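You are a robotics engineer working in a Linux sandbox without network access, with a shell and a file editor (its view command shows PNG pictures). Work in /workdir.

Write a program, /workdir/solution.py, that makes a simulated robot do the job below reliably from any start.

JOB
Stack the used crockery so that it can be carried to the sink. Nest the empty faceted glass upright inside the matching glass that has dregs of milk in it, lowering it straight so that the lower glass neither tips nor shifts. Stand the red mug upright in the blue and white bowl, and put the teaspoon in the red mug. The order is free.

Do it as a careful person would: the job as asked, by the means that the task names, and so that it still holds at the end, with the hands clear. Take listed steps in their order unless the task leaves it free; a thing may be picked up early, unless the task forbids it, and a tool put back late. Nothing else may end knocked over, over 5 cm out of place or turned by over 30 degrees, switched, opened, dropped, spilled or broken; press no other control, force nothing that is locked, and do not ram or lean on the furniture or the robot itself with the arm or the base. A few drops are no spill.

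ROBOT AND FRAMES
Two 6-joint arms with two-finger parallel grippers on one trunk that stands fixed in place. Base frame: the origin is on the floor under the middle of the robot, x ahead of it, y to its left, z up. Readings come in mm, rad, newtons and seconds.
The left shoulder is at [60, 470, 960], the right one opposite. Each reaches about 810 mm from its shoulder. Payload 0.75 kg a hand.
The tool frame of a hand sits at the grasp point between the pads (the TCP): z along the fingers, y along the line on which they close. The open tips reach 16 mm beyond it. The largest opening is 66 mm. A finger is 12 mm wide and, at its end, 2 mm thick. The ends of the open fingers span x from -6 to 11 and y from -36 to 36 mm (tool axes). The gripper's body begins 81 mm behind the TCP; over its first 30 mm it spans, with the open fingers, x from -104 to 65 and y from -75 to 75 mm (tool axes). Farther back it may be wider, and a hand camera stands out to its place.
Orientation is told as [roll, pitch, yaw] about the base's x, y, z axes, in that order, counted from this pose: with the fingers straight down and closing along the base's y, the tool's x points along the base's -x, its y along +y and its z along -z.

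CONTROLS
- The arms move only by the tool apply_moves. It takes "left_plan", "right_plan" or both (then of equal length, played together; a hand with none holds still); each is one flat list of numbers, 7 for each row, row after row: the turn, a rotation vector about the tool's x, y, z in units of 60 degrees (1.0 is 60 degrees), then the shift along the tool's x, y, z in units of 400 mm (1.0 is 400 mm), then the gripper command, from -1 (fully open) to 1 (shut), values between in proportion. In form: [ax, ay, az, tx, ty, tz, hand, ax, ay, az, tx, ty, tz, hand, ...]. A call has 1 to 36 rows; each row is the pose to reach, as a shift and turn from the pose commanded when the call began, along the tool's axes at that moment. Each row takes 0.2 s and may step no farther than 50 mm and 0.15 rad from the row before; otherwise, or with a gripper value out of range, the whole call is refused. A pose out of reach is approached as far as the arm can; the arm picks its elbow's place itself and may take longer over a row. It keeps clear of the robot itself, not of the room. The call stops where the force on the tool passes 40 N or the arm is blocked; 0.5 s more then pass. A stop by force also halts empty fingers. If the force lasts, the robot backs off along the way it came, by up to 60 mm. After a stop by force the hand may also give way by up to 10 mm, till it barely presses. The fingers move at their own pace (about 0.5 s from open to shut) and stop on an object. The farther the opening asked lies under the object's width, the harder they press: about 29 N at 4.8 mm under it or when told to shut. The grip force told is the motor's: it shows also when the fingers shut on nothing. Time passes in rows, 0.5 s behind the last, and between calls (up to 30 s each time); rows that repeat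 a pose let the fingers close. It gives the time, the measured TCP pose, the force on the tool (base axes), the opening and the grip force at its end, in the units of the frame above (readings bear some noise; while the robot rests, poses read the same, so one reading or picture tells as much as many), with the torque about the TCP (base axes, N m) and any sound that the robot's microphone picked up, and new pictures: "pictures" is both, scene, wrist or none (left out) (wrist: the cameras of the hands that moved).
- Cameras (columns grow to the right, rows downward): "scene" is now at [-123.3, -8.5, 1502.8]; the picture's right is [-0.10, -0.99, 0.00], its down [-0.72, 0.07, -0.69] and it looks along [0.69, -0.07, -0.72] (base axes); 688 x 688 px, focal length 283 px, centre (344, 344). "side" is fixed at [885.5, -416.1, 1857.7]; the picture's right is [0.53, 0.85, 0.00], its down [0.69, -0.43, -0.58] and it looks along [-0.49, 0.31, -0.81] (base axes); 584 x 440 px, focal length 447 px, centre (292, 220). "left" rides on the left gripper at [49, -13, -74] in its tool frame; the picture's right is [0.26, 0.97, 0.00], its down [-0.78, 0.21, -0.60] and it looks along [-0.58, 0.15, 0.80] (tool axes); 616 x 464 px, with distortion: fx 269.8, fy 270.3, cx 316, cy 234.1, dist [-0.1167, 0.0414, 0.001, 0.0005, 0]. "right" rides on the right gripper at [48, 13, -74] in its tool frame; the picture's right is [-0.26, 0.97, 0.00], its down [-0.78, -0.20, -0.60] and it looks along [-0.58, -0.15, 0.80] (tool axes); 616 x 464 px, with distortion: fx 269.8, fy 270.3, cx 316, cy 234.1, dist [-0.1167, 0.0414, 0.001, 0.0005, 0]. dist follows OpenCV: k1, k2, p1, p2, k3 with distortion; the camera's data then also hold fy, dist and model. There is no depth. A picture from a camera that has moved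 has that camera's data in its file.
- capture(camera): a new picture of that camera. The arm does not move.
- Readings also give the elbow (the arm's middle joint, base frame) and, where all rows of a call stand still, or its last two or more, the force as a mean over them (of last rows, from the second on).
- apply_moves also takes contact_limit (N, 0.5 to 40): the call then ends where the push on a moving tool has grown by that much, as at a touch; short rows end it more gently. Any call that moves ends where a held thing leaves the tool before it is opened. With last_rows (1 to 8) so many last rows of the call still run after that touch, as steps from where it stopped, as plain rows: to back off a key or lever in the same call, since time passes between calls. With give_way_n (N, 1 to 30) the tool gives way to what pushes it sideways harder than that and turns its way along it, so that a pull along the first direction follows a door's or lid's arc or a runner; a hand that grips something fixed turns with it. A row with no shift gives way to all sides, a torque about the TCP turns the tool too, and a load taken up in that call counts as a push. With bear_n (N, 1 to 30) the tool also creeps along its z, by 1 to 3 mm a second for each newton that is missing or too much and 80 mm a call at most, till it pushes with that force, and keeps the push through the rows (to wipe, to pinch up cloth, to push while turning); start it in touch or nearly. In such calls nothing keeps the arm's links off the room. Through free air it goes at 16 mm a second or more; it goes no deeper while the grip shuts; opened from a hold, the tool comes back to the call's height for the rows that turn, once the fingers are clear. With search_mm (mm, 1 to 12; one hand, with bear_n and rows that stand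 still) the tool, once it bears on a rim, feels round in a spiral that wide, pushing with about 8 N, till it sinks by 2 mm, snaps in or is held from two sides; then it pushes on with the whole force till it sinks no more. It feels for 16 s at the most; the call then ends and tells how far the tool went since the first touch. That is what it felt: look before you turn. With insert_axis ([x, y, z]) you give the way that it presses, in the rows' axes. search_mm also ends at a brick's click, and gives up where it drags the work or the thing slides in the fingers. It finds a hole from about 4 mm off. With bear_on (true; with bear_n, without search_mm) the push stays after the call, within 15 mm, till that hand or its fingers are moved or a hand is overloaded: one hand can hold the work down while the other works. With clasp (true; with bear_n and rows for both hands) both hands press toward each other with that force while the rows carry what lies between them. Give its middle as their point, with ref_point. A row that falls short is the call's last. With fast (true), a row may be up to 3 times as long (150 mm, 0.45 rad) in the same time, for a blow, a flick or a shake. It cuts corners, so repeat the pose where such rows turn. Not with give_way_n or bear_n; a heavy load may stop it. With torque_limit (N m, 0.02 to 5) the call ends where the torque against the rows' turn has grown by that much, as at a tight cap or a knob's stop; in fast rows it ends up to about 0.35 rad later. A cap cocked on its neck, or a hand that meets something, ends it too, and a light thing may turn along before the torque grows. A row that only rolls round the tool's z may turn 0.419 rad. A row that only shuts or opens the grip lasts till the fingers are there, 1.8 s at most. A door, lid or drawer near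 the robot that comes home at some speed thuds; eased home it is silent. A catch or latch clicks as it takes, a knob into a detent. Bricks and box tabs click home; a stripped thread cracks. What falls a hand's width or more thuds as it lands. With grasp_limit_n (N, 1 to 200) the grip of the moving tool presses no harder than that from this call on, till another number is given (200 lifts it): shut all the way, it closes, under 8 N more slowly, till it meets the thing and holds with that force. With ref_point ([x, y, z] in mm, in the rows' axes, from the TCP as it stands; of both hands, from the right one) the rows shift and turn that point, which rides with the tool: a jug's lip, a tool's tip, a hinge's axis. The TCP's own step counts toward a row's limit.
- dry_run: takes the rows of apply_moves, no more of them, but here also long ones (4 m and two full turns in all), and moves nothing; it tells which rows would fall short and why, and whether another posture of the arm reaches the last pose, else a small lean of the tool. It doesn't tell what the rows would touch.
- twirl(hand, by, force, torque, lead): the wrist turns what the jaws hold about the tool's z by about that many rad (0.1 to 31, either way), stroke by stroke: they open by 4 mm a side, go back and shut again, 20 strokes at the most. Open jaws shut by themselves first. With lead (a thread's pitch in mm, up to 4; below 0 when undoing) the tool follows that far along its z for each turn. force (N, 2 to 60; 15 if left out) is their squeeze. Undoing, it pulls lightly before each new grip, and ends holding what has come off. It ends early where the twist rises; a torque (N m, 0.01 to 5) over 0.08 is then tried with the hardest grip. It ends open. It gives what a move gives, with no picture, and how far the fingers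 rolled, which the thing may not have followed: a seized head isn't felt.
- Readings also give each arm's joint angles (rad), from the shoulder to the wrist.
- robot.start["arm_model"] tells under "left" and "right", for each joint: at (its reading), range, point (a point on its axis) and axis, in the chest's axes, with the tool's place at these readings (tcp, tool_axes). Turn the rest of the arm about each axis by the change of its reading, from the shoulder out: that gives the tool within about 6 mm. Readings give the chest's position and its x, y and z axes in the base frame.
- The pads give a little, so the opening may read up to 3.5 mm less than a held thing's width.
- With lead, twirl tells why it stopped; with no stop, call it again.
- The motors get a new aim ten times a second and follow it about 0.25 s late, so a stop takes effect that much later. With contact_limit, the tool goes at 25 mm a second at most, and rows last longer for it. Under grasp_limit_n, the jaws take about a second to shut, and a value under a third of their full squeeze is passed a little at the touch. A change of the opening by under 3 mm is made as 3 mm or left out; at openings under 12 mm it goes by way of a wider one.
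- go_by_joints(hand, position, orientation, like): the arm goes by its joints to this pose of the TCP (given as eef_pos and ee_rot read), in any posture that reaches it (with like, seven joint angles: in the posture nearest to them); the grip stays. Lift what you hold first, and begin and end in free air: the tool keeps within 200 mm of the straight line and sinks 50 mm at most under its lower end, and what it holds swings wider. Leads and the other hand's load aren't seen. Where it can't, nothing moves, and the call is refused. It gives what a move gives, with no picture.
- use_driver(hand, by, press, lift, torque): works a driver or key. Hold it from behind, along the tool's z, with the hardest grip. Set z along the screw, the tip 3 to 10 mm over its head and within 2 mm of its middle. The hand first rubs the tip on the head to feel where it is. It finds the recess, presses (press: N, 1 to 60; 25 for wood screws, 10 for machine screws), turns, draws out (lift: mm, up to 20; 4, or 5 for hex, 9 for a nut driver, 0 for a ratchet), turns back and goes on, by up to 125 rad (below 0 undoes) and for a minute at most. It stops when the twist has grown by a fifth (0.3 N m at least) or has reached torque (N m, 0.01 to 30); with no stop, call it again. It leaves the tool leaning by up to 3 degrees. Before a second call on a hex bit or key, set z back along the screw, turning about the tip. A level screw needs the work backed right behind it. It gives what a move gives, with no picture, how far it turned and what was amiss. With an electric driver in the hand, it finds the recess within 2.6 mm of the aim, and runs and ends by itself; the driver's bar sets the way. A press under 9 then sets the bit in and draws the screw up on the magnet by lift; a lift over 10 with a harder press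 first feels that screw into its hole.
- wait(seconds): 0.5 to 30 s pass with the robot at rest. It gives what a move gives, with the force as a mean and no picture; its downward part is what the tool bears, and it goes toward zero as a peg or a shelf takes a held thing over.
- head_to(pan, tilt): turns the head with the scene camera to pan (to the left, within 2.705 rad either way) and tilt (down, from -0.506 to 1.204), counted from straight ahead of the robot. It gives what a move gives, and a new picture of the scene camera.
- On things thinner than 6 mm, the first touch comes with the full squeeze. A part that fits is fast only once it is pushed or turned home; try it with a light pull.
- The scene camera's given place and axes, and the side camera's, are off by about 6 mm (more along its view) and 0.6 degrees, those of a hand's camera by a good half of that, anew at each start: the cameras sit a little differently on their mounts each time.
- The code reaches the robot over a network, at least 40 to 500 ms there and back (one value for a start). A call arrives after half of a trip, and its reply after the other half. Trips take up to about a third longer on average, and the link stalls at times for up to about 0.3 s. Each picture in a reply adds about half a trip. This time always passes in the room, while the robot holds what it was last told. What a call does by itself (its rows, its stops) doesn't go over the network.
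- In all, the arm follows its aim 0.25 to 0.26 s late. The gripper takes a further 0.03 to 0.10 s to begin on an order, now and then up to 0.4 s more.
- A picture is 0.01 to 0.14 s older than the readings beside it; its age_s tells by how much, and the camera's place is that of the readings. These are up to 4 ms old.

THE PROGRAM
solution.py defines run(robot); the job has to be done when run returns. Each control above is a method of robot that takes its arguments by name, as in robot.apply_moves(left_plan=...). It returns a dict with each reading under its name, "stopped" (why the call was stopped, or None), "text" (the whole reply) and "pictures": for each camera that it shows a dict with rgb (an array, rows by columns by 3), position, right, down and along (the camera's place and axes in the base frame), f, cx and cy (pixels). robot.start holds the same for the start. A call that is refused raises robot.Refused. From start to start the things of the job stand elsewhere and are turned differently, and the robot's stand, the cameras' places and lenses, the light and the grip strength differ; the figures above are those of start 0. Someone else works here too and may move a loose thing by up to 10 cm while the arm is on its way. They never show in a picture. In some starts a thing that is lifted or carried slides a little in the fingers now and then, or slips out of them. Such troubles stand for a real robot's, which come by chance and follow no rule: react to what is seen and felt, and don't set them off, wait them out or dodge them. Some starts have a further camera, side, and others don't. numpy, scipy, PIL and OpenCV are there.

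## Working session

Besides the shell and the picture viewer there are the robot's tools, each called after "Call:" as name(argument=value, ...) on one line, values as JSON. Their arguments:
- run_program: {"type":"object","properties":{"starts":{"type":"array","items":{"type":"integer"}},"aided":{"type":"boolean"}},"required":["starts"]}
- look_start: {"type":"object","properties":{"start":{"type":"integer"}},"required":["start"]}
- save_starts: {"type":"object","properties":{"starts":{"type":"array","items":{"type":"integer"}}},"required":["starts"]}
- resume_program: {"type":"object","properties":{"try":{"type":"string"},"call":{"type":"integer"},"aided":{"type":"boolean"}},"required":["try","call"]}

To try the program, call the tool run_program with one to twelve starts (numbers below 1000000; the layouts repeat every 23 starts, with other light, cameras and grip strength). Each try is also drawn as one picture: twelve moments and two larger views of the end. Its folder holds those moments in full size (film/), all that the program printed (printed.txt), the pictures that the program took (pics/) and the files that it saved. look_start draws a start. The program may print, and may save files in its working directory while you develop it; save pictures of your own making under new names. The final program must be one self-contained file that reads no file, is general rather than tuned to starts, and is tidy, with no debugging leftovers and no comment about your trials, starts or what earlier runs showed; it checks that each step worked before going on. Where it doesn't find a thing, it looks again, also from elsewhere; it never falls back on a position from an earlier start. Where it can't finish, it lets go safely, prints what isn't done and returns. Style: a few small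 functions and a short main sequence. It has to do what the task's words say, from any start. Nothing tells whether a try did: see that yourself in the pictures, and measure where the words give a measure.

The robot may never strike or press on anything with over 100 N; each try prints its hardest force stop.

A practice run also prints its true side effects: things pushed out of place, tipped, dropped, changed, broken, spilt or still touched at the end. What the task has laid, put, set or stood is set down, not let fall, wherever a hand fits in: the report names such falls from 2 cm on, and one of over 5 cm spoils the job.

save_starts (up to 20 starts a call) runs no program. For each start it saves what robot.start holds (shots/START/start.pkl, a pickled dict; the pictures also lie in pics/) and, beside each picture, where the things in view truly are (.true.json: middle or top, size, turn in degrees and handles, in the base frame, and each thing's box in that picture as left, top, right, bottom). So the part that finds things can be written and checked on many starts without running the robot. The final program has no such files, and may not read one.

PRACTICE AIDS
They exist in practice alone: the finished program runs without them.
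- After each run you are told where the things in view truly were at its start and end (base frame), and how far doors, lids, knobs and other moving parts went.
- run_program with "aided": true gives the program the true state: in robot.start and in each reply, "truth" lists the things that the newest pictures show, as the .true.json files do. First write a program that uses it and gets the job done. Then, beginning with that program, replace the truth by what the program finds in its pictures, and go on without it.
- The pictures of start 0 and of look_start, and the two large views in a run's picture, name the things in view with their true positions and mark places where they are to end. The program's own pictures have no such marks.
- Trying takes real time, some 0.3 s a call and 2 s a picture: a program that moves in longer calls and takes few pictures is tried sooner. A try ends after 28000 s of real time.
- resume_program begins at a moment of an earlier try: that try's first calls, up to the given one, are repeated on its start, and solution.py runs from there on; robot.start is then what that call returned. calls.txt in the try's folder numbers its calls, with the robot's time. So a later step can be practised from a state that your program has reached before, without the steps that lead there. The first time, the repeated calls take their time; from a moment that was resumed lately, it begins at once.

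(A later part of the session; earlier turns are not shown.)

Call:
run_program(starts=[230,115,138,161], aided=true)

```text
start 230: the program ran to its end; ended at 445 s after 251 calls; force stops 0; side effects: none; picture: runs/050_start230/film.png
truly, at the start (base frame, mm): faceted glass middle [527.0, -132.0, 965.0], turned 124.0 degrees; faceted glass middle [541.0, -402.0, 965.0], turned -56.0 degrees; mug middle [542.0, 7.0, 967.0], turned 81.0 degrees; cereal bowl middle [455.0, 228.0, 954.0], turned 135.0 degrees; teaspoon middle [418.0, 30.0, 927.0], turned 98.0 degrees; black probe middle [645.0, 378.0, 926.0], turned -90.0 degrees; red probe middle [670.0, 378.0, 926.0], turned -90.0 degrees
truly, at the end (base frame, mm): faceted glass middle [542.0, -402.0, 998.0], turned 109.0 degrees; faceted glass middle [541.0, -402.0, 965.0], turned -55.0 degrees; mug middle [462.0, 238.0, 981.0], turned 60.0 degrees; cereal bowl middle [455.0, 227.0, 954.0], turned 137.0 degrees; teaspoon middle [472.0, 219.0, 1003.0], turned 163.0 degrees; black probe middle [645.0, 378.0, 926.0], turned -90.0 degrees
truly, parts that move: multimeter dial turns from -90 (shut) to 90 (open) degrees: 0 at the start, 0 to 0 on the way, 0 at the end; tool drawer slides from 0 (shut) to 420 (open) mm: 0 at the start, 0 to 0 on the way, 0 at the end; crockery door turns from 0 (shut) to 100 (open) degrees: 0 at the start, 0 to 0 on the way, 0 at the end

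start 115: the program ran to its end; ended at 574 s after 284 calls; force stops 0; side effects: none; picture: runs/050_start115/film.png
truly, at the start (base frame, mm): faceted glass middle [527.0, -132.0, 965.0], turned 124.0 degrees; faceted glass middle [541.0, -402.0, 965.0], turned -56.0 degrees; mug middle [542.0, 7.0, 967.0], turned 81.0 degrees; cereal bowl middle [455.0, 228.0, 954.0], turned 135.0 degrees; teaspoon middle [418.0, 30.0, 927.0], turned 98.0 degrees; black probe middle [645.0, 377.0, 926.0], turned -90.0 degrees; red probe middle [670.0, 377.0, 926.0], turned -90.0 degrees
truly, at the end (base frame, mm): faceted glass middle [541.0, -402.0, 996.0], turned 77.0 degrees; faceted glass middle [541.0, -402.0, 965.0], turned -55.0 degrees; mug middle [446.0, 236.0, 980.0], turned 136.0 degrees; cereal bowl middle [455.0, 227.0, 954.0], turned 137.0 degrees; teaspoon middle [468.0, 203.0, 1002.0], turned 117.0 degrees; black probe middle [645.0, 377.0, 926.0], turned -90.0 degrees
truly, parts that move: multimeter dial turns from -90 (shut) to 90 (open) degrees: 0 at the start, 0 to 0 on the way, 0 at the end; tool drawer slides from 0 (shut) to 420 (open) mm: 0 at the start, 0 to 0 on the way, 0 at the end; crockery door turns from 0 (shut) to 100 (open) degrees: 0 at the start, 0 to 0 on the way, 0 at the end
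c85 Trouble: the red mug is no longer where it was.

start 138: the program ran to its end; ended at 538 s after 259 calls; force stops 0; side effects: none; picture: runs/050_start138/film.png
truly, at the start (base frame, mm): faceted glass middle [527.0, -132.0, 965.0], turned 124.0 degrees; faceted glass middle [541.0, -402.0, 965.0], turned -56.0 degrees; mug middle [542.0, 7.0, 967.0], turned 81.0 degrees; cereal bowl middle [455.0, 228.0, 954.0], turned 135.0 degrees; teaspoon middle [418.0, 30.0, 927.0], turned 98.0 degrees; black probe middle [645.0, 377.0, 926.0], turned -90.0 degrees; red probe middle [670.0, 377.0, 926.0], turned -90.0 degrees
truly, at the end (base frame, mm): faceted glass middle [542.0, -402.0, 995.0], turned 77.0 degrees; faceted glass middle [541.0, -402.0, 965.0], turned -55.0 degrees; mug middle [458.0, 238.0, 980.0], turned 77.0 degrees; cereal bowl middle [455.0, 226.0, 954.0], turned 138.0 degrees; teaspoon middle [465.0, 200.0, 1006.0], turned 122.0 degrees; black probe middle [645.0, 377.0, 926.0], turned -90.0 degrees
truly, parts that move: multimeter dial turns from -90 (shut) to 90 (open) degrees: 0 at the start, 0 to 0 on the way, 0 at the end; tool drawer slides from 0 (shut) to 420 (open) mm: 0 at the start, 0 to 0 on the way, 0 at the end; crockery door turns from 0 (shut) to 100 (open) degrees: 0 at the start, 0 to 0 on the way, 0 at the end
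c101 Trouble: the red mug is not between the fingers.

start 161: the program ran to its end; ended at 497 s after 276 calls; force stops 0; side effects: none; picture: runs/050_start161/film.png
truly, at the start (base frame, mm): faceted glass middle [527.0, -132.0, 965.0], turned 124.0 degrees; faceted glass middle [541.0, -402.0, 965.0], turned -56.0 degrees; mug middle [542.0, 7.0, 967.0], turned 81.0 degrees; cereal bowl middle [455.0, 228.0, 954.0], turned 135.0 degrees; teaspoon middle [418.0, 30.0, 927.0], turned 98.0 degrees; black probe middle [645.0, 378.0, 926.0], turned -90.0 degrees; red probe middle [670.0, 378.0, 926.0], turned -90.0 degrees
truly, at the end (base frame, mm): faceted glass middle [541.0, -402.0, 998.0], turned 89.0 degrees; faceted glass middle [541.0, -402.0, 965.0], turned -55.0 degrees; mug middle [459.0, 239.0, 980.0], turned 77.0 degrees; cereal bowl middle [455.0, 227.0, 954.0], turned 137.0 degrees; teaspoon middle [465.0, 205.0, 1003.0], turned 120.0 degrees; black probe middle [645.0, 378.0, 926.0], turned -90.0 degrees
truly, parts that move: multimeter dial turns from -90 (shut) to 90 (open) degrees: 0 at the start, 0 to 0 on the way, 0 at the end; tool drawer slides from 0 (shut) to 420 (open) mm: 0 at the start, 0 to 0 on the way, 0 at the end; crockery door turns from 0 (shut) to 100 (open) degrees: 0 at the start, 0 to 0 on the way, 0 at the end
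```

```bash
cd /workdir && cp core_047.py solution.py; for s in 230 115 138 161; do echo == $s; grep "PLAN.*mug\|HELD red\|Trouble\|STOP\|settle" runs/050_start$s/log.txt | cut -c1-150; done
```

```text
== 230
PLAN t138 red mug left tilt 50 [-0.9  0.7  1.   0.2  0.6  2.8] relay [-0.7  0.3 -0.4  1.9  0.5  2.2] [-1.  -0.4 -0. ] 12
 v21 c94 HELD red mug: a=1.00 [ 536.8  -12.4 1023. ] yaw 81 tilt 9.8 hold [  3.9 -36.8   5.2] chg [-1.7  1.5  4.5 -0.5 10.2 -2.6] | err [-6.4  8.7  1.
 v22 c96 HELD red mug: a=1.00 [ 519.4   39.2 1037.4] yaw 91 tilt 10.5 hold [  3.6 -36.5   4.7] chg [-0.2  0.3 -0.5  0.2  0.5  0. ] | err [-8.   8.   1
PLAN t209 red mug left tilt 40 [-0.7  0.6  1.  -0.5  1.  -2.3]  [-0.8  0.1  0.1  1.9  0.3  2.2] [-0.7 -0.3 -0.4] 28
 v29 c135 HELD red mug: a=1.00 [ 527.9   32.3 1026.1] yaw 71 tilt 7.2 hold [  5.3 -34.9 -10.1] chg [-4.8  3.4 -4.7 -0.9  7.2  0.8] | err [-3.2  8.4  1
 v30 c137 HELD red mug: a=1.00 [ 450.   221.5 1122. ] yaw 60 tilt 1.0 hold [  5.2 -35.2  -9.9] chg [-0.1 -0.2  0.1 -0.3  0.1 -0.6] | err [0.2 2.2 0.5]
== 115
   settle c32 off [ 1.7  1.5 -1.   0.1 -0.1 -0.1]
PLAN t146 red mug right tilt 40 [0.8 0.6 1.  0.3 0.9 2.6] relay [-0.7 -0.3  0.5  1.5 -1.2  1.2] [-0.6  0.2  0.8] 23
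PLAN t165 red mug right tilt 40 [ 0.8  0.6  0.9 -0.3  0.9 -2.7] relay [-0.6 -0.2  0.3  1.4 -1.   1.3] [-0.6  0.2  1.1] 28
Trouble: the red mug is no longer where it was.
PLAN t227 red mug right tilt 40 [0.6 0.5 1.2 0.4 0.9 2.5] relay [-0.6 -0.1  0.1  1.3 -0.9  1.3] [-0.5 -0.   0.6] 40
 v30 c118 HELD red mug: a=1.00 [ 556.5  -83.2 1022. ] yaw 78 tilt 9.5 hold [ 5.3 37.1 -2.7] chg [-4.  -1.2  1.8  2.4 10.3 -0.6] | err [ 3.1 -6.5 -2.5]
 v31 c120 HELD red mug: a=1.00 [ 506.5   -1.4 1067. ] yaw 92 tilt 9.7 hold [ 5.3 36.7 -2.7] chg [-0.  -0.4 -0.  -0.  -0.  -0.3] | err [ 3.5 -6.4 -3.5]
PLAN t303 red mug left tilt 40 [-0.9  0.6  1.1  0.2  0.8  2.7]  [-0.9  0.5 -0.4  2.   0.5  2.5] [-0.8  0.6 -0.5] 33
 v38 c163 HELD red mug: a=1.00 [ 496.9   18.5 1025.8] yaw 96 tilt 8.1 hold [  6.  -35.9  -5.1] chg [-3.6  2.4 -0.3 -2.7  8.2  3.5] | err [-9.4  5.3  2
 v39 c165 HELD red mug: a=1.00 [ 457.   221.2 1121.8] yaw 134 tilt 1.3 hold [  6.  -36.2  -4.8] chg [ 0.  -0.3  0.3 -1.  -0.6  0.1] | err [-3.7  1.4  
== 138
PLAN t164 red mug left tilt 50 [-0.9  0.6  1.   0.2  0.6  2.8] relay [-1.   0.5 -0.7  2.1  0.8  2. ] [-0.5  0.4  0.1] 12
   settle c88 off [ 2.5  0.2  8.6 -0.4 -0.9  0.1]
 v22 c100 HELD red mug: a=1.00 [ 538.6  -12.8 1020. ] yaw 81 tilt 8.4 hold [  6.1 -37.8   6.3] chg [-0.4  0.5  6.3 -0.  -7.4 -2. ] | err [ 2.9 -0.9 -1
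   STOP 101 stopped in row 11 (left hand): the held thing left the tool; the commanded pose is now the measured one
Trouble: the red mug is not between the fingers.
PLAN t237 red mug left tilt 40 [-0.8  0.6  1.  -0.3  0.9 -2.7]  [-0.9  0.6 -0.8  2.   0.9  2.1] [-0.3  0.3  0.6] 25
   settle c121 off [-0.7  0.   4.2 -0.3 -0.3 -0.3]
 v29 c135 HELD red mug: a=1.00 [ 511.7    1.7 1023.9] yaw 82 tilt 3.6 hold [  5.3 -35.   -7.6] chg [-4.3  3.3 -2.9 -1.5  3.3  1.9] | err [-4.3  3.7  1
 v30 c137 HELD red mug: a=1.00 [ 453.9  223.8 1114.1] yaw 75 tilt 2.9 hold [  5.4 -35.8  -6.3] chg [ 0.1 -0.7  1.4 -0.5  2.5 -0.7] | err [0.8 3.4 1.6]
== 161
PLAN t132 red mug right tilt 40 [0.7 0.6 1.  0.3 0.9 2.6] relay [-0.5 -0.1  0.   1.2 -0.9  1.9] [-0.2 -0.5  1.3] 23
PLAN t150 red mug right tilt 40 [ 0.8  0.6  0.9 -0.3  0.9 -2.7] relay [-0.5 -0.2  0.2  1.3 -1.   1.9] [-0.3 -0.4  1.3] 28
 v23 c105 HELD red mug: a=1.00 [ 540.2  -10.7 1014.1] yaw 84 tilt 6.5 hold [  2.6 -38.4   1.2] chg [-6.6 -0.1  5.5 -1.2  6.1 -0.6] | err [-1.2  7.1 -4
 v24 c107 HELD red mug: a=1.00 [ 501.8    1.  1036.1] yaw 90 tilt 6.8 hold [  3.2 -38.7   1.2] chg [ 0.6 -0.4 -0.  -1.2  0.3 -1.3] | err [-2.2  6.  -3
PLAN t235 red mug left tilt 40 [-0.8  0.6  1.  -0.3  0.9 -2.7]  [-1.  -0.2  0.3  2.   0.4  1.9] [-1.   0.7  1.7] 25
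 v31 c149 HELD red mug: a=1.00 [ 506.     3.4 1025.1] yaw 85 tilt 2.8 hold [  4.9 -35.6  -6.6] chg [-4.6  2.7 -1.9 -0.4  3.  -0.8] | err [-5.   4.3  1
 v32 c151 HELD red mug: a=1.00 [ 449.8  220.5 1126.1] yaw 75 tilt 0.5 hold [  5.1 -35.5  -7. ] chg [ 0.2  0.1 -0.4 -0.5 -0.2 -0.1] | err [-3.9  2.   0
```

```bash
cd /workdir && cp core.py core_051.py && cp core.py solution.py && rm -rf src_bak15 && cp -r src src_bak15; python3 -c "import solution"
```

```text
(no output)
```

Call:
run_program(starts=[236,237,238,239,240,241,242,243,244,245,246,247])

```text
start 236: the program ran to its end; ended at 399 s after 219 calls; force stops 0; side effects: none; picture: runs/051_start236/film.png
truly, at the start (base frame, mm): faceted glass middle [423.0, -198.0, 965.0], turned -37.0 degrees; faceted glass middle [426.0, -442.0, 965.0], turned -19.0 degrees; mug middle [470.0, 80.0, 967.0], turned -60.0 degrees; cereal bowl middle [412.0, 274.0, 954.0], turned -21.0 degrees; teaspoon middle [380.0, 80.0, 927.0], turned -90.0 degrees; black probe middle [595.0, 428.0, 926.0], turned -90.0 degrees; red probe middle [620.0, 428.0, 926.0], turned -90.0 degrees; hob screw middle [640.0, -510.0, 928.0], turned -90.0 degrees; black test lead middle [634.0, 585.0, 923.0]; hob screw middle [636.0, -600.0, 923.0], turned -87.0 degrees; red test lead middle [658.0, 545.0, 923.0]; blanking cap middle [670.0, -380.0, 944.0], turned -90.0 degrees; hob screw middle [662.0, -568.0, 923.0], turned 47.0 degrees; plug fuse middle [669.0, 405.0, 923.0], turned -82.0 degrees; gas union middle [670.0, -380.0, 935.0], turned -90.0 degrees; cross-head screwdriver middle [600.0, -170.0, 934.0], turned 86.0 degrees
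truly, at the end (base frame, mm): faceted glass middle [426.0, -442.0, 998.0], turned -61.0 degrees; faceted glass middle [426.0, -442.0, 965.0], turned -19.0 degrees; mug middle [417.0, 262.0, 981.0], turned -70.0 degrees; cereal bowl middle [412.0, 274.0, 954.0], turned -21.0 degrees; teaspoon middle [426.0, 294.0, 1003.0], turned -133.0 degrees; black probe middle [595.0, 428.0, 926.0], turned -90.0 degrees; red probe middle [620.0, 428.0, 926.0], turned -90.0 degrees; hob screw middle [640.0, -510.0, 928.0], turned -90.0 degrees; black test lead middle [634.0, 585.0, 923.0]; hob screw middle [636.0, -600.0, 923.0], turned -87.0 degrees; red test lead middle [658.0, 545.0, 923.0]
truly, parts that move: tool drawer slides from 0 (shut) to 420 (open) mm: 0 at the start, 0 to 0 on the way, 0 at the end
Trouble: the empty glass is no longer where it was.
Trouble: the teaspoon is not between the fingers.

start 237: the program ran to its end; ended at 630 s after 331 calls; force stops 0; side effects: none; picture: runs/051_start237/film.png
truly, at the start (base frame, mm): faceted glass middle [548.0, -246.0, 965.0], turned -18.0 degrees; faceted glass middle [448.0, -396.0, 965.0], turned -158.0 degrees; mug middle [567.0, 11.0, 967.0], turned 72.0 degrees; cereal bowl middle [475.0, 251.0, 954.0], turned -109.0 degrees; teaspoon middle [440.0, -92.0, 927.0], turned -110.0 degrees; black probe middle [645.0, 377.0, 926.0], turned -90.0 degrees; red probe middle [670.0, 377.0, 926.0], turned -90.0 degrees; cross-head screwdriver middle [650.0, -220.0, 934.0], turned 86.0 degrees
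truly, at the end (base frame, mm): faceted glass middle [448.0, -396.0, 999.0], turned -16.0 degrees; faceted glass middle [448.0, -396.0, 965.0], turned -157.0 degrees; mug middle [470.0, 262.0, 980.0], turned 114.0 degrees; cereal bowl middle [476.0, 250.0, 954.0], turned -108.0 degrees; teaspoon middle [497.0, 244.0, 1003.0], turned 173.0 degrees; black probe middle [645.0, 377.0, 926.0], turned -90.0 degrees
truly, parts that move: multimeter dial turns from -90 (shut) to 90 (open) degrees: 0 at the start, 0 to 0 on the way, 0 at the end; tool drawer slides from 0 (shut) to 420 (open) mm: 0 at the start, 0 to 0 on the way, 0 at the end; crockery door turns from 0 (shut) to 100 (open) degrees: 0 at the start, 0 to 0 on the way, 0 at the end
Trouble: the empty glass is no longer where it was.

start 238: the program ran to its end; ended at 326 s after 174 calls; force stops 0; side effects: none; picture: runs/051_start238/film.png
truly, at the start (base frame, mm): faceted glass middle [453.0, -233.0, 965.0], turned -76.0 degrees; faceted glass middle [468.0, -487.0, 965.0], turned -104.0 degrees; mug middle [410.0, -49.0, 967.0], turned -92.0 degrees; cereal bowl middle [406.0, 284.0, 954.0], turned 156.0 degrees; teaspoon middle [290.0, 63.0, 927.0], turned -82.0 degrees; black probe middle [545.0, 377.0, 926.0], turned -90.0 degrees; red probe middle [570.0, 377.0, 926.0], turned -90.0 degrees; black test lead middle [584.0, 535.0, 923.0]; cross-head screwdriver middle [550.0, -220.0, 934.0], turned 86.0 degrees; red test lead middle [608.0, 495.0, 923.0]; plug fuse middle [619.0, 355.0, 923.0], turned -82.0 degrees; pliers middle [621.0, -202.0, 928.0], turned -81.0 degrees; plug fuse middle [664.0, 380.0, 923.0], turned -82.0 degrees; spanner middle [575.0,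 10.0, 924.0], turned -107.0 degrees
truly, at the end (base frame, mm): faceted glass middle [468.0, -487.0, 996.0], turned -135.0 degrees; faceted glass middle [468.0, -487.0, 965.0], turned -105.0 degrees; mug middle [407.0, 271.0, 981.0], turned -88.0 degrees; cereal bowl middle [406.0, 284.0, 954.0], turned 156.0 degrees; teaspoon middle [424.0, 291.0, 1003.0], turned 179.0 degrees; black probe middle [545.0, 377.0, 926.0], turned -90.0 degrees; red probe middle [570.0, 377.0, 926.0], turned -90.0 degrees; black test lead middle [584.0, 535.0, 923.0]; blanking cap middle [620.0, -430.0, 944.0], turned -90.0 degrees; cross-head screwdriver middle [550.0, -220.0, 934.0], turned 86.0 degrees; red test lead middle [608.0, 495.0, 923.0]; gas union middle [620.0, -430.0, 935.0], turned -90.0 degrees; hob screw middle [586.0, -650.0, 923.0], turned -87.0 degrees; hob screw middle [612.0, -618.0, 923.0], turned 47.0 degrees; plug fuse middle [619.0, 355.0, 923.0], turned -82.0 degrees
truly, parts that move: tool drawer slides from 0 (shut) to 420 (open) mm: 0 at the start, 0 to 0 on the way, 0 at the end

start 239: the program ran to its end; ended at 319 s after 175 calls; force stops 0; side effects: none; picture: runs/051_start239/film.png
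truly, at the start (base frame, mm): faceted glass middle [372.0, -105.0, 965.0], turned 6.0 degrees; faceted glass middle [521.0, -297.0, 965.0], turned -107.0 degrees; mug middle [490.0, 38.0, 967.0], turned 33.0 degrees; cereal bowl middle [398.0, 284.0, 954.0], turned 83.0 degrees; teaspoon middle [368.0, 77.0, 927.0], turned -91.0 degrees; black probe middle [595.0, 478.0, 926.0], turned -90.0 degrees; red probe middle [620.0, 478.0, 926.0], turned -90.0 degrees; hob screw middle [640.0, -460.0, 928.0], turned -90.0 degrees; hob screw middle [636.0, -550.0, 923.0], turned -87.0 degrees; hob screw middle [662.0, -518.0, 923.0], turned 47.0 degrees; plug fuse middle [669.0, 455.0, 923.0], turned -82.0 degrees; black test lead middle [634.0, 635.0, 923.0]; red test lead middle [658.0, 595.0, 923.0]; blanking cap middle [670.0, -330.0, 944.0], turned -90.0 degrees
truly, at the end (base frame, mm): faceted glass middle [521.0, -297.0, 998.0], turned -41.0 degrees; faceted glass middle [521.0, -297.0, 965.0], turned -107.0 degrees; mug middle [411.0, 289.0, 980.0], turned 25.0 degrees; cereal bowl middle [399.0, 283.0, 954.0], turned 83.0 degrees; teaspoon middle [405.0, 296.0, 1001.0], turned -132.0 degrees; black probe middle [595.0, 478.0, 926.0], turned -90.0 degrees; red probe middle [620.0, 478.0, 926.0], turned -90.0 degrees; hob screw middle [640.0, -460.0, 928.0], turned -90.0 degrees; hob screw middle [636.0, -550.0, 923.0], turned -87.0 degrees
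truly, parts that move: tool drawer slides from 0 (shut) to 420 (open) mm: 0 at the start, 0 to 0 on the way, 0 at the end

start 240: the program ran to its end; ended at 323 s after 184 calls; force stops 0; side effects: none; picture: runs/051_start240/film.png
truly, at the start (base frame, mm): faceted glass middle [432.0, -76.0, 965.0], turned 92.0 degrees; faceted glass middle [426.0, -353.0, 965.0], turned 7.0 degrees; mug middle [443.0, 41.0, 967.0], turned 176.0 degrees; cereal bowl middle [353.0, 344.0, 954.0], turned 173.0 degrees; teaspoon middle [310.0, 108.0, 927.0], turned 74.0 degrees; hob screw middle [590.0, -460.0, 928.0], turned -90.0 degrees; hob screw middle [586.0, -550.0, 923.0], turned -87.0 degrees; hob screw middle [612.0, -518.0, 923.0], turned 47.0 degrees; blanking cap middle [620.0, -330.0, 944.0], turned -90.0 degrees; gas union middle [620.0, -330.0, 935.0], turned -90.0 degrees; spanner middle [575.0, 110.0, 924.0], turned -107.0 degrees; insulating tape middle [600.0, -680.0, 929.0], turned -90.0 degrees; tool drawer middle [515.0, -481.0, 774.0], slid to 0.0 (shut 0.0, open 420.0); cross-head screwdriver middle [550.0, -120.0, 934.0], turned 86.0 degrees
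truly, at the end (base frame, mm): faceted glass middle [426.0, -353.0, 997.0], turned 92.0 degrees; faceted glass middle [426.0, -353.0, 965.0], turned 8.0 degrees; mug middle [353.0, 331.0, 980.0], turned -109.0 degrees; cereal bowl middle [358.0, 344.0, 954.0], turned 170.0 degrees; teaspoon middle [356.0, 330.0, 1002.0], turned 88.0 degrees; black probe middle [545.0, 478.0, 926.0], turned -90.0 degrees; red probe middle [570.0, 478.0, 926.0], turned -90.0 degrees; hob screw middle [590.0, -460.0, 928.0], turned -90.0 degrees; hob screw middle [586.0, -550.0, 923.0], turned -87.0 degrees; hob screw middle [612.0, -518.0, 923.0], turned 47.0 degrees; plug fuse middle [619.0, 455.0, 923.0], turned -82.0 degrees; black test lead middle [584.0, 635.0, 923.0]; red test lead middle [608.0, 595.0, 923.0]; blanking cap middle [620.0, -330.0, 944.0], turned -90.0 degrees; gas union middle [620.0, -330.0, 935.0], turned -90.0 degrees; insulating tape middle [600.0, -680.0, 929.0], turned -90.0 degrees
truly, parts that move: tool drawer slides from 0 (shut) to 420 (open) mm: 0 at the start, 0 to 0 on the way, 0 at the end; crockery door turns from 0 (shut) to 100 (open) degrees: 0 at the start, 0 to 0 on the way, 0 at the end

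start 241: the program ran to its end; ended at 367 s after 172 calls; force stops 0; side effects: none; picture: runs/051_start241/film.png
truly, at the start (base frame, mm): faceted glass middle [357.0, -87.0, 965.0], turned 14.0 degrees; faceted glass middle [403.0, -429.0, 965.0], turned 76.0 degrees; mug middle [483.0, 105.0, 967.0], turned -2.0 degrees; cereal bowl middle [409.0, 363.0, 954.0], turned -127.0 degrees; teaspoon middle [375.0, 5.0, 927.0], turned 4.0 degrees; black probe middle [595.0, 428.0, 926.0], turned -90.0 degrees; red probe middle [620.0, 428.0, 926.0], turned -90.0 degrees; hob screw middle [640.0, -510.0, 928.0], turned -90.0 degrees; black test lead middle [634.0, 585.0, 923.0]; hob screw middle [636.0, -600.0, 923.0], turned -87.0 degrees; red test lead middle [658.0, 545.0, 923.0]; blanking cap middle [670.0, -380.0, 944.0], turned -90.0 degrees; hob screw middle [662.0, -568.0, 923.0], turned 47.0 degrees; gas union middle [670.0, -380.0, 935.0], turned -90.0 degrees; plug fuse middle [669.0, 405.0, 923.0], turned -82.0 degrees; cross-head screwdriver middle [600.0, -170.0, 934.0], turned 86.0 degrees
truly, at the end (base frame, mm): faceted glass middle [404.0, -428.0, 996.0], turned -47.0 degrees; faceted glass middle [404.0, -428.0, 965.0], turned 78.0 degrees; mug middle [421.0, 360.0, 981.0], turned -14.0 degrees; cereal bowl middle [409.0, 363.0, 954.0], turned -127.0 degrees; teaspoon middle [421.0, 347.0, 1006.0], turned 132.0 degrees; black probe middle [595.0, 428.0, 926.0], turned -90.0 degrees; red probe middle [620.0, 428.0, 926.0], turned -90.0 degrees; hob screw middle [640.0, -510.0, 928.0], turned -90.0 degrees; black test lead middle [634.0, 585.0, 923.0]; red test lead middle [658.0, 545.0, 923.0]; hob screw middle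 [636.0, -600.0, 923.0], turned -87.0 degrees
truly, parts that move: multimeter dial turns from -90 (shut) to 90 (open) degrees: 0 at the start, 0 to 0 on the way, 0 at the end; tool drawer slides from 0 (shut) to 420 (open) mm: 0 at the start, 0 to 0 on the way, 0 at the end; crockery door turns from 0 (shut) to 100 (open) degrees: 0 at the start, 0 to 0 on the way, 0 at the end

start 242: the program ran to its end; ended at 306 s after 173 calls; force stops 0; side effects: none; picture: runs/051_start242/film.png
truly, at the start (base frame, mm): faceted glass middle [362.0, -86.0, 965.0], turned -98.0 degrees; faceted glass middle [560.0, -287.0, 965.0], turned 111.0 degrees; mug middle [519.0, 68.0, 967.0], turned -87.0 degrees; cereal bowl middle [443.0, 338.0, 954.0], turned 159.0 degrees; teaspoon middle [375.0, 121.0, 927.0], turned -87.0 degrees; black probe middle [595.0, 528.0, 926.0], turned -90.0 degrees; red probe middle [620.0, 528.0, 926.0], turned -90.0 degrees; hob screw middle [636.0, -500.0, 923.0], turned -87.0 degrees; hob screw middle [640.0, -410.0, 928.0], turned -90.0 degrees; hob screw middle [662.0, -468.0, 923.0], turned 47.0 degrees; plug fuse middle [669.0, 505.0, 923.0], turned -82.0 degrees; insulating tape middle [650.0, -630.0, 929.0], turned -90.0 degrees; spanner middle [645.0, 315.0, 923.0], turned -42.0 degrees
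truly, at the end (base frame, mm): faceted glass middle [560.0, -287.0, 993.0], turned -146.0 degrees; faceted glass middle [560.0, -287.0, 965.0], turned 111.0 degrees; mug middle [445.0, 325.0, 981.0], turned -87.0 degrees; cereal bowl middle [444.0, 338.0, 954.0], turned 158.0 degrees; teaspoon middle [464.0, 344.0, 1003.0], turned -180.0 degrees; black probe middle [595.0, 528.0, 926.0], turned -90.0 degrees; red probe middle [620.0, 528.0, 926.0], turned -90.0 degrees; hob screw middle [636.0, -500.0, 923.0], turned -87.0 degrees; hob screw middle [640.0, -410.0, 928.0], turned -90.0 degrees; hob screw middle [662.0, -468.0, 923.0], turned 47.0 degrees
truly, parts that move: tool drawer slides from 0 (shut) to 420 (open) mm: 0 at the start, 0 to 0 on the way, 0 at the end

start 243: the program ran to its end; ended at 724 s after 381 calls; force stops 0; side effects: none; picture: runs/051_start243/film.png
truly, at the start (base frame, mm): faceted glass middle [465.0, -242.0, 965.0], turned 117.0 degrees; faceted glass middle [507.0, -401.0, 965.0], turned 5.0 degrees; mug middle [515.0, 120.0, 967.0], turned -90.0 degrees; cereal bowl middle [466.0, 351.0, 954.0], turned -45.0 degrees; teaspoon middle [370.0, 76.0, 927.0], turned 105.0 degrees; black probe middle [595.0, 478.0, 926.0], turned -90.0 degrees; red probe middle [620.0, 478.0, 926.0], turned -90.0 degrees; hob screw middle [640.0, -460.0, 928.0], turned -90.0 degrees; hob screw middle [636.0, -550.0, 923.0], turned -87.0 degrees; hob screw middle [662.0, -518.0, 923.0], turned 47.0 degrees; plug fuse middle [669.0, 455.0, 923.0], turned -82.0 degrees; black test lead middle [634.0, 635.0, 923.0]; red test lead middle [658.0, 595.0, 923.0]; blanking cap middle [670.0, -330.0, 944.0], turned -90.0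 degrees
truly, at the end (base frame, mm): faceted glass middle [507.0, -401.0, 998.0], turned 99.0 degrees; faceted glass middle [507.0, -401.0, 965.0], turned 5.0 degrees; mug middle [468.0, 338.0, 980.0], turned -84.0 degrees; cereal bowl middle [466.0, 351.0, 954.0], turned -45.0 degrees; teaspoon middle [464.0, 335.0, 1003.0], turned 85.0 degrees; black probe middle [595.0, 478.0, 926.0], turned -90.0 degrees; red probe middle [620.0, 478.0, 926.0], turned -90.0 degrees; hob screw middle [640.0, -460.0, 928.0], turned -90.0 degrees; hob screw middle [636.0, -550.0, 923.0], turned -87.0 degrees; hob screw middle [662.0, -518.0, 923.0], turned 47.0 degrees
truly, parts that move: tool drawer slides from 0 (shut) to 420 (open) mm: 0 at the start, 0 to 0 on the way, 0 at the end; crockery door turns from 0 (shut) to 100 (open) degrees: 0 at the start, 0 to 0 on the way, 0 at the end
Trouble: the empty glass is no longer where it was.
Trouble: the teaspoon is not between the fingers.
Trouble: the teaspoon is not between the fingers.
Trouble: the teaspoon is no longer where it was.
Trouble: the teaspoon is not between the fingers.
Trouble: the teaspoon is not between the fingers.
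Trouble: the teaspoon is not between the fingers.

start 244: the program ran to its end; ended at 368 s after 193 calls; force stops 0; side effects: none; picture: runs/051_start244/film.png
truly, at the start (base frame, mm): faceted glass middle [381.0, -24.0, 965.0], turned -173.0 degrees; faceted glass middle [500.0, -267.0, 965.0], turned -77.0 degrees; mug middle [476.0, 131.0, 967.0], turned 76.0 degrees; cereal bowl middle [457.0, 322.0, 954.0], turned 4.0 degrees; teaspoon middle [353.0, 130.0, 927.0], turned 110.0 degrees; hob screw middle [640.0, -460.0, 928.0], turned -90.0 degrees; hob screw middle [636.0, -550.0, 923.0], turned -87.0 degrees; hob screw middle [662.0, -518.0, 923.0], turned 47.0 degrees; blanking cap middle [670.0, -330.0, 944.0], turned -90.0 degrees; spanner middle [625.0, 110.0, 924.0], turned -107.0 degrees
truly, at the end (base frame, mm): faceted glass middle [500.0, -267.0, 997.0], turned 174.0 degrees; faceted glass middle [500.0, -267.0, 965.0], turned -77.0 degrees; mug middle [462.0, 333.0, 981.0], turned 71.0 degrees; cereal bowl middle [457.0, 322.0, 954.0], turned 4.0 degrees; teaspoon middle [465.0, 298.0, 1003.0], turned 118.0 degrees; black probe middle [595.0, 478.0, 926.0], turned -90.0 degrees; red probe middle [620.0, 478.0, 926.0], turned -90.0 degrees; hob screw middle [640.0, -460.0, 928.0], turned -90.0 degrees; hob screw middle [636.0, -550.0, 923.0], turned -87.0 degrees
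truly, parts that move: tool drawer slides from 0 (shut) to 420 (open) mm: 0 at the start, 0 to 0 on the way, 0 at the end
Trouble: the empty glass is no longer where it was.

start 245: the program ran to its end; ended at 501 s after 262 calls; force stops 0; side effects: none; picture: runs/051_start245/film.png
truly, at the start (base frame, mm): faceted glass middle [516.0, -256.0, 965.0], turned 123.0 degrees; faceted glass middle [606.0, -401.0, 965.0], turned 119.0 degrees; mug middle [556.0, 6.0, 967.0], turned 103.0 degrees; cereal bowl middle [455.0, 296.0, 954.0], turned -22.0 degrees; teaspoon middle [438.0, 85.0, 927.0], turned 98.0 degrees; black probe middle [645.0, 377.0, 926.0], turned -90.0 degrees; red probe middle [670.0, 377.0, 926.0], turned -90.0 degrees; cross-head screwdriver middle [650.0, -220.0, 934.0], turned 86.0 degrees
truly, at the end (base frame, mm): faceted glass middle [606.0, -401.0, 997.0], turned 86.0 degrees; faceted glass middle [606.0, -401.0, 965.0], turned 118.0 degrees; mug middle [459.0, 308.0, 980.0], turned 75.0 degrees; cereal bowl middle [455.0, 296.0, 954.0], turned -22.0 degrees; teaspoon middle [474.0, 291.0, 1003.0], turned -179.0 degrees; black probe middle [645.0, 377.0, 926.0], turned -90.0 degrees
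truly, parts that move: multimeter dial turns from -90 (shut) to 90 (open) degrees: 0 at the start, 0 to 0 on the way, 0 at the end; tool drawer slides from 0 (shut) to 420 (open) mm: 0 at the start, 0 to 0 on the way, 0 at the end

start 246: the program ran to its end; ended at 577 s after 258 calls; force stops 0; side effects: none; picture: runs/051_start246/film.png
truly, at the start (base frame, mm): faceted glass middle [480.0, -164.0, 965.0], turned 57.0 degrees; faceted glass middle [588.0, -373.0, 965.0], turned -5.0 degrees; mug middle [488.0, 113.0, 967.0], turned 4.0 degrees; cereal bowl middle [455.0, 281.0, 954.0], turned -153.0 degrees; teaspoon middle [359.0, 71.0, 927.0], turned 121.0 degrees; hob screw middle [640.0, -510.0, 928.0], turned -90.0 degrees; hob screw middle [636.0, -600.0, 923.0], turned -87.0 degrees; blanking cap middle [670.0, -380.0, 944.0], turned -90.0 degrees; hob screw middle [662.0, -568.0, 923.0], turned 47.0 degrees; gas union middle [670.0, -380.0, 935.0], turned -90.0 degrees; cross-head screwdriver middle [600.0, -170.0, 934.0], turned 86.0 degrees
truly, at the end (base frame, mm): faceted glass middle [588.0, -373.0, 993.0], turned 73.0 degrees; faceted glass middle [588.0, -373.0, 965.0], turned -5.0 degrees; mug middle [469.0, 282.0, 980.0], turned 4.0 degrees; cereal bowl middle [455.0, 281.0, 954.0], turned -153.0 degrees; teaspoon middle [468.0, 281.0, 1001.0], turned -178.0 degrees; black probe middle [595.0, 428.0, 926.0], turned -90.0 degrees; red probe middle [620.0, 428.0, 926.0], turned -90.0 degrees; hob screw middle [640.0, -510.0, 928.0], turned -90.0 degrees; black test lead middle [634.0, 585.0, 923.0]
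truly, parts that move: tool drawer slides from 0 (shut) to 420 (open) mm: 0 at the start, 0 to 0 on the way, 0 at the end

start 247: the program ran to its end; ended at 452 s after 236 calls; force stops 0; side effects: none; picture: runs/051_start247/film.png
truly, at the start (base frame, mm): faceted glass middle [514.0, -73.0, 965.0], turned -98.0 degrees; faceted glass middle [469.0, -352.0, 965.0], turned 140.0 degrees; mug middle [518.0, 73.0, 967.0], turned -75.0 degrees; cereal bowl middle [383.0, 267.0, 954.0], turned -5.0 degrees; teaspoon middle [364.0, -17.0, 927.0], turned 129.0 degrees; black probe middle [595.0, 428.0, 926.0], turned -90.0 degrees; red probe middle [620.0, 428.0, 926.0], turned -90.0 degrees; hob screw middle [640.0, -510.0, 928.0], turned -90.0 degrees; black test lead middle [634.0, 585.0, 923.0]; hob screw middle [636.0, -600.0, 923.0], turned -87.0 degrees; red test lead middle [658.0, 545.0, 923.0]; blanking cap middle [670.0, -380.0, 944.0], turned -90.0 degrees; hob screw middle [662.0, -568.0, 923.0], turned 47.0 degrees; gas union middle [670.0, -380.0, 935.0], turned -90.0 degrees; plug fuse middle [669.0, 405.0, 923.0], turned -82.0 degrees; cross-head screwdriver middle [600.0, -170.0, 934.0], turned 86.0 degrees
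truly, at the end (base frame, mm): faceted glass middle [469.0, -352.0, 992.0], turned -117.0 degrees; faceted glass middle [469.0, -352.0, 965.0], turned 140.0 degrees; mug middle [384.0, 254.0, 981.0], turned -90.0 degrees; cereal bowl middle [383.0, 267.0, 954.0], turned -5.0 degrees; teaspoon middle [395.0, 252.0, 1005.0], turned 116.0 degrees; black probe middle [595.0, 428.0, 926.0], turned -90.0 degrees; red probe middle [620.0, 428.0, 926.0], turned -90.0 degrees; hob screw middle [640.0, -510.0, 928.0], turned -90.0 degrees; black test lead middle [634.0, 585.0, 923.0]; red test lead middle [658.0, 545.0, 923.0]; hob screw middle [636.0, -600.0, 923.0], turned -87.0 degrees
truly, parts that move: multimeter dial turns from -90 (shut) to 90 (open) degrees: 0 at the start, 0 to 0 on the way, 0 at the end; tool drawer slides from 0 (shut) to 420 (open) mm: 0 at the start, 0 to 0 on the way, 0 at the end; crockery door turns from 0 (shut) to 100 (open) degrees: 0 at the start, 0 to 0 on the way, 0 at the end
Trouble: the empty glass is no longer where it was.
```

```bash
cd /workdir && cmp solution.py core_051.py && echo same && wc -l solution.py && ls runs | tail -20
```

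```text
same
1354 solution.py
047_start235
048_start230
048_start234
049_start230
050_start115
050_start138
050_start161
050_start230
051_start236
051_start237
051_start238
051_start239
051_start240
051_start241
051_start242
051_start243
051_start244
051_start245
051_start246
051_start247
```

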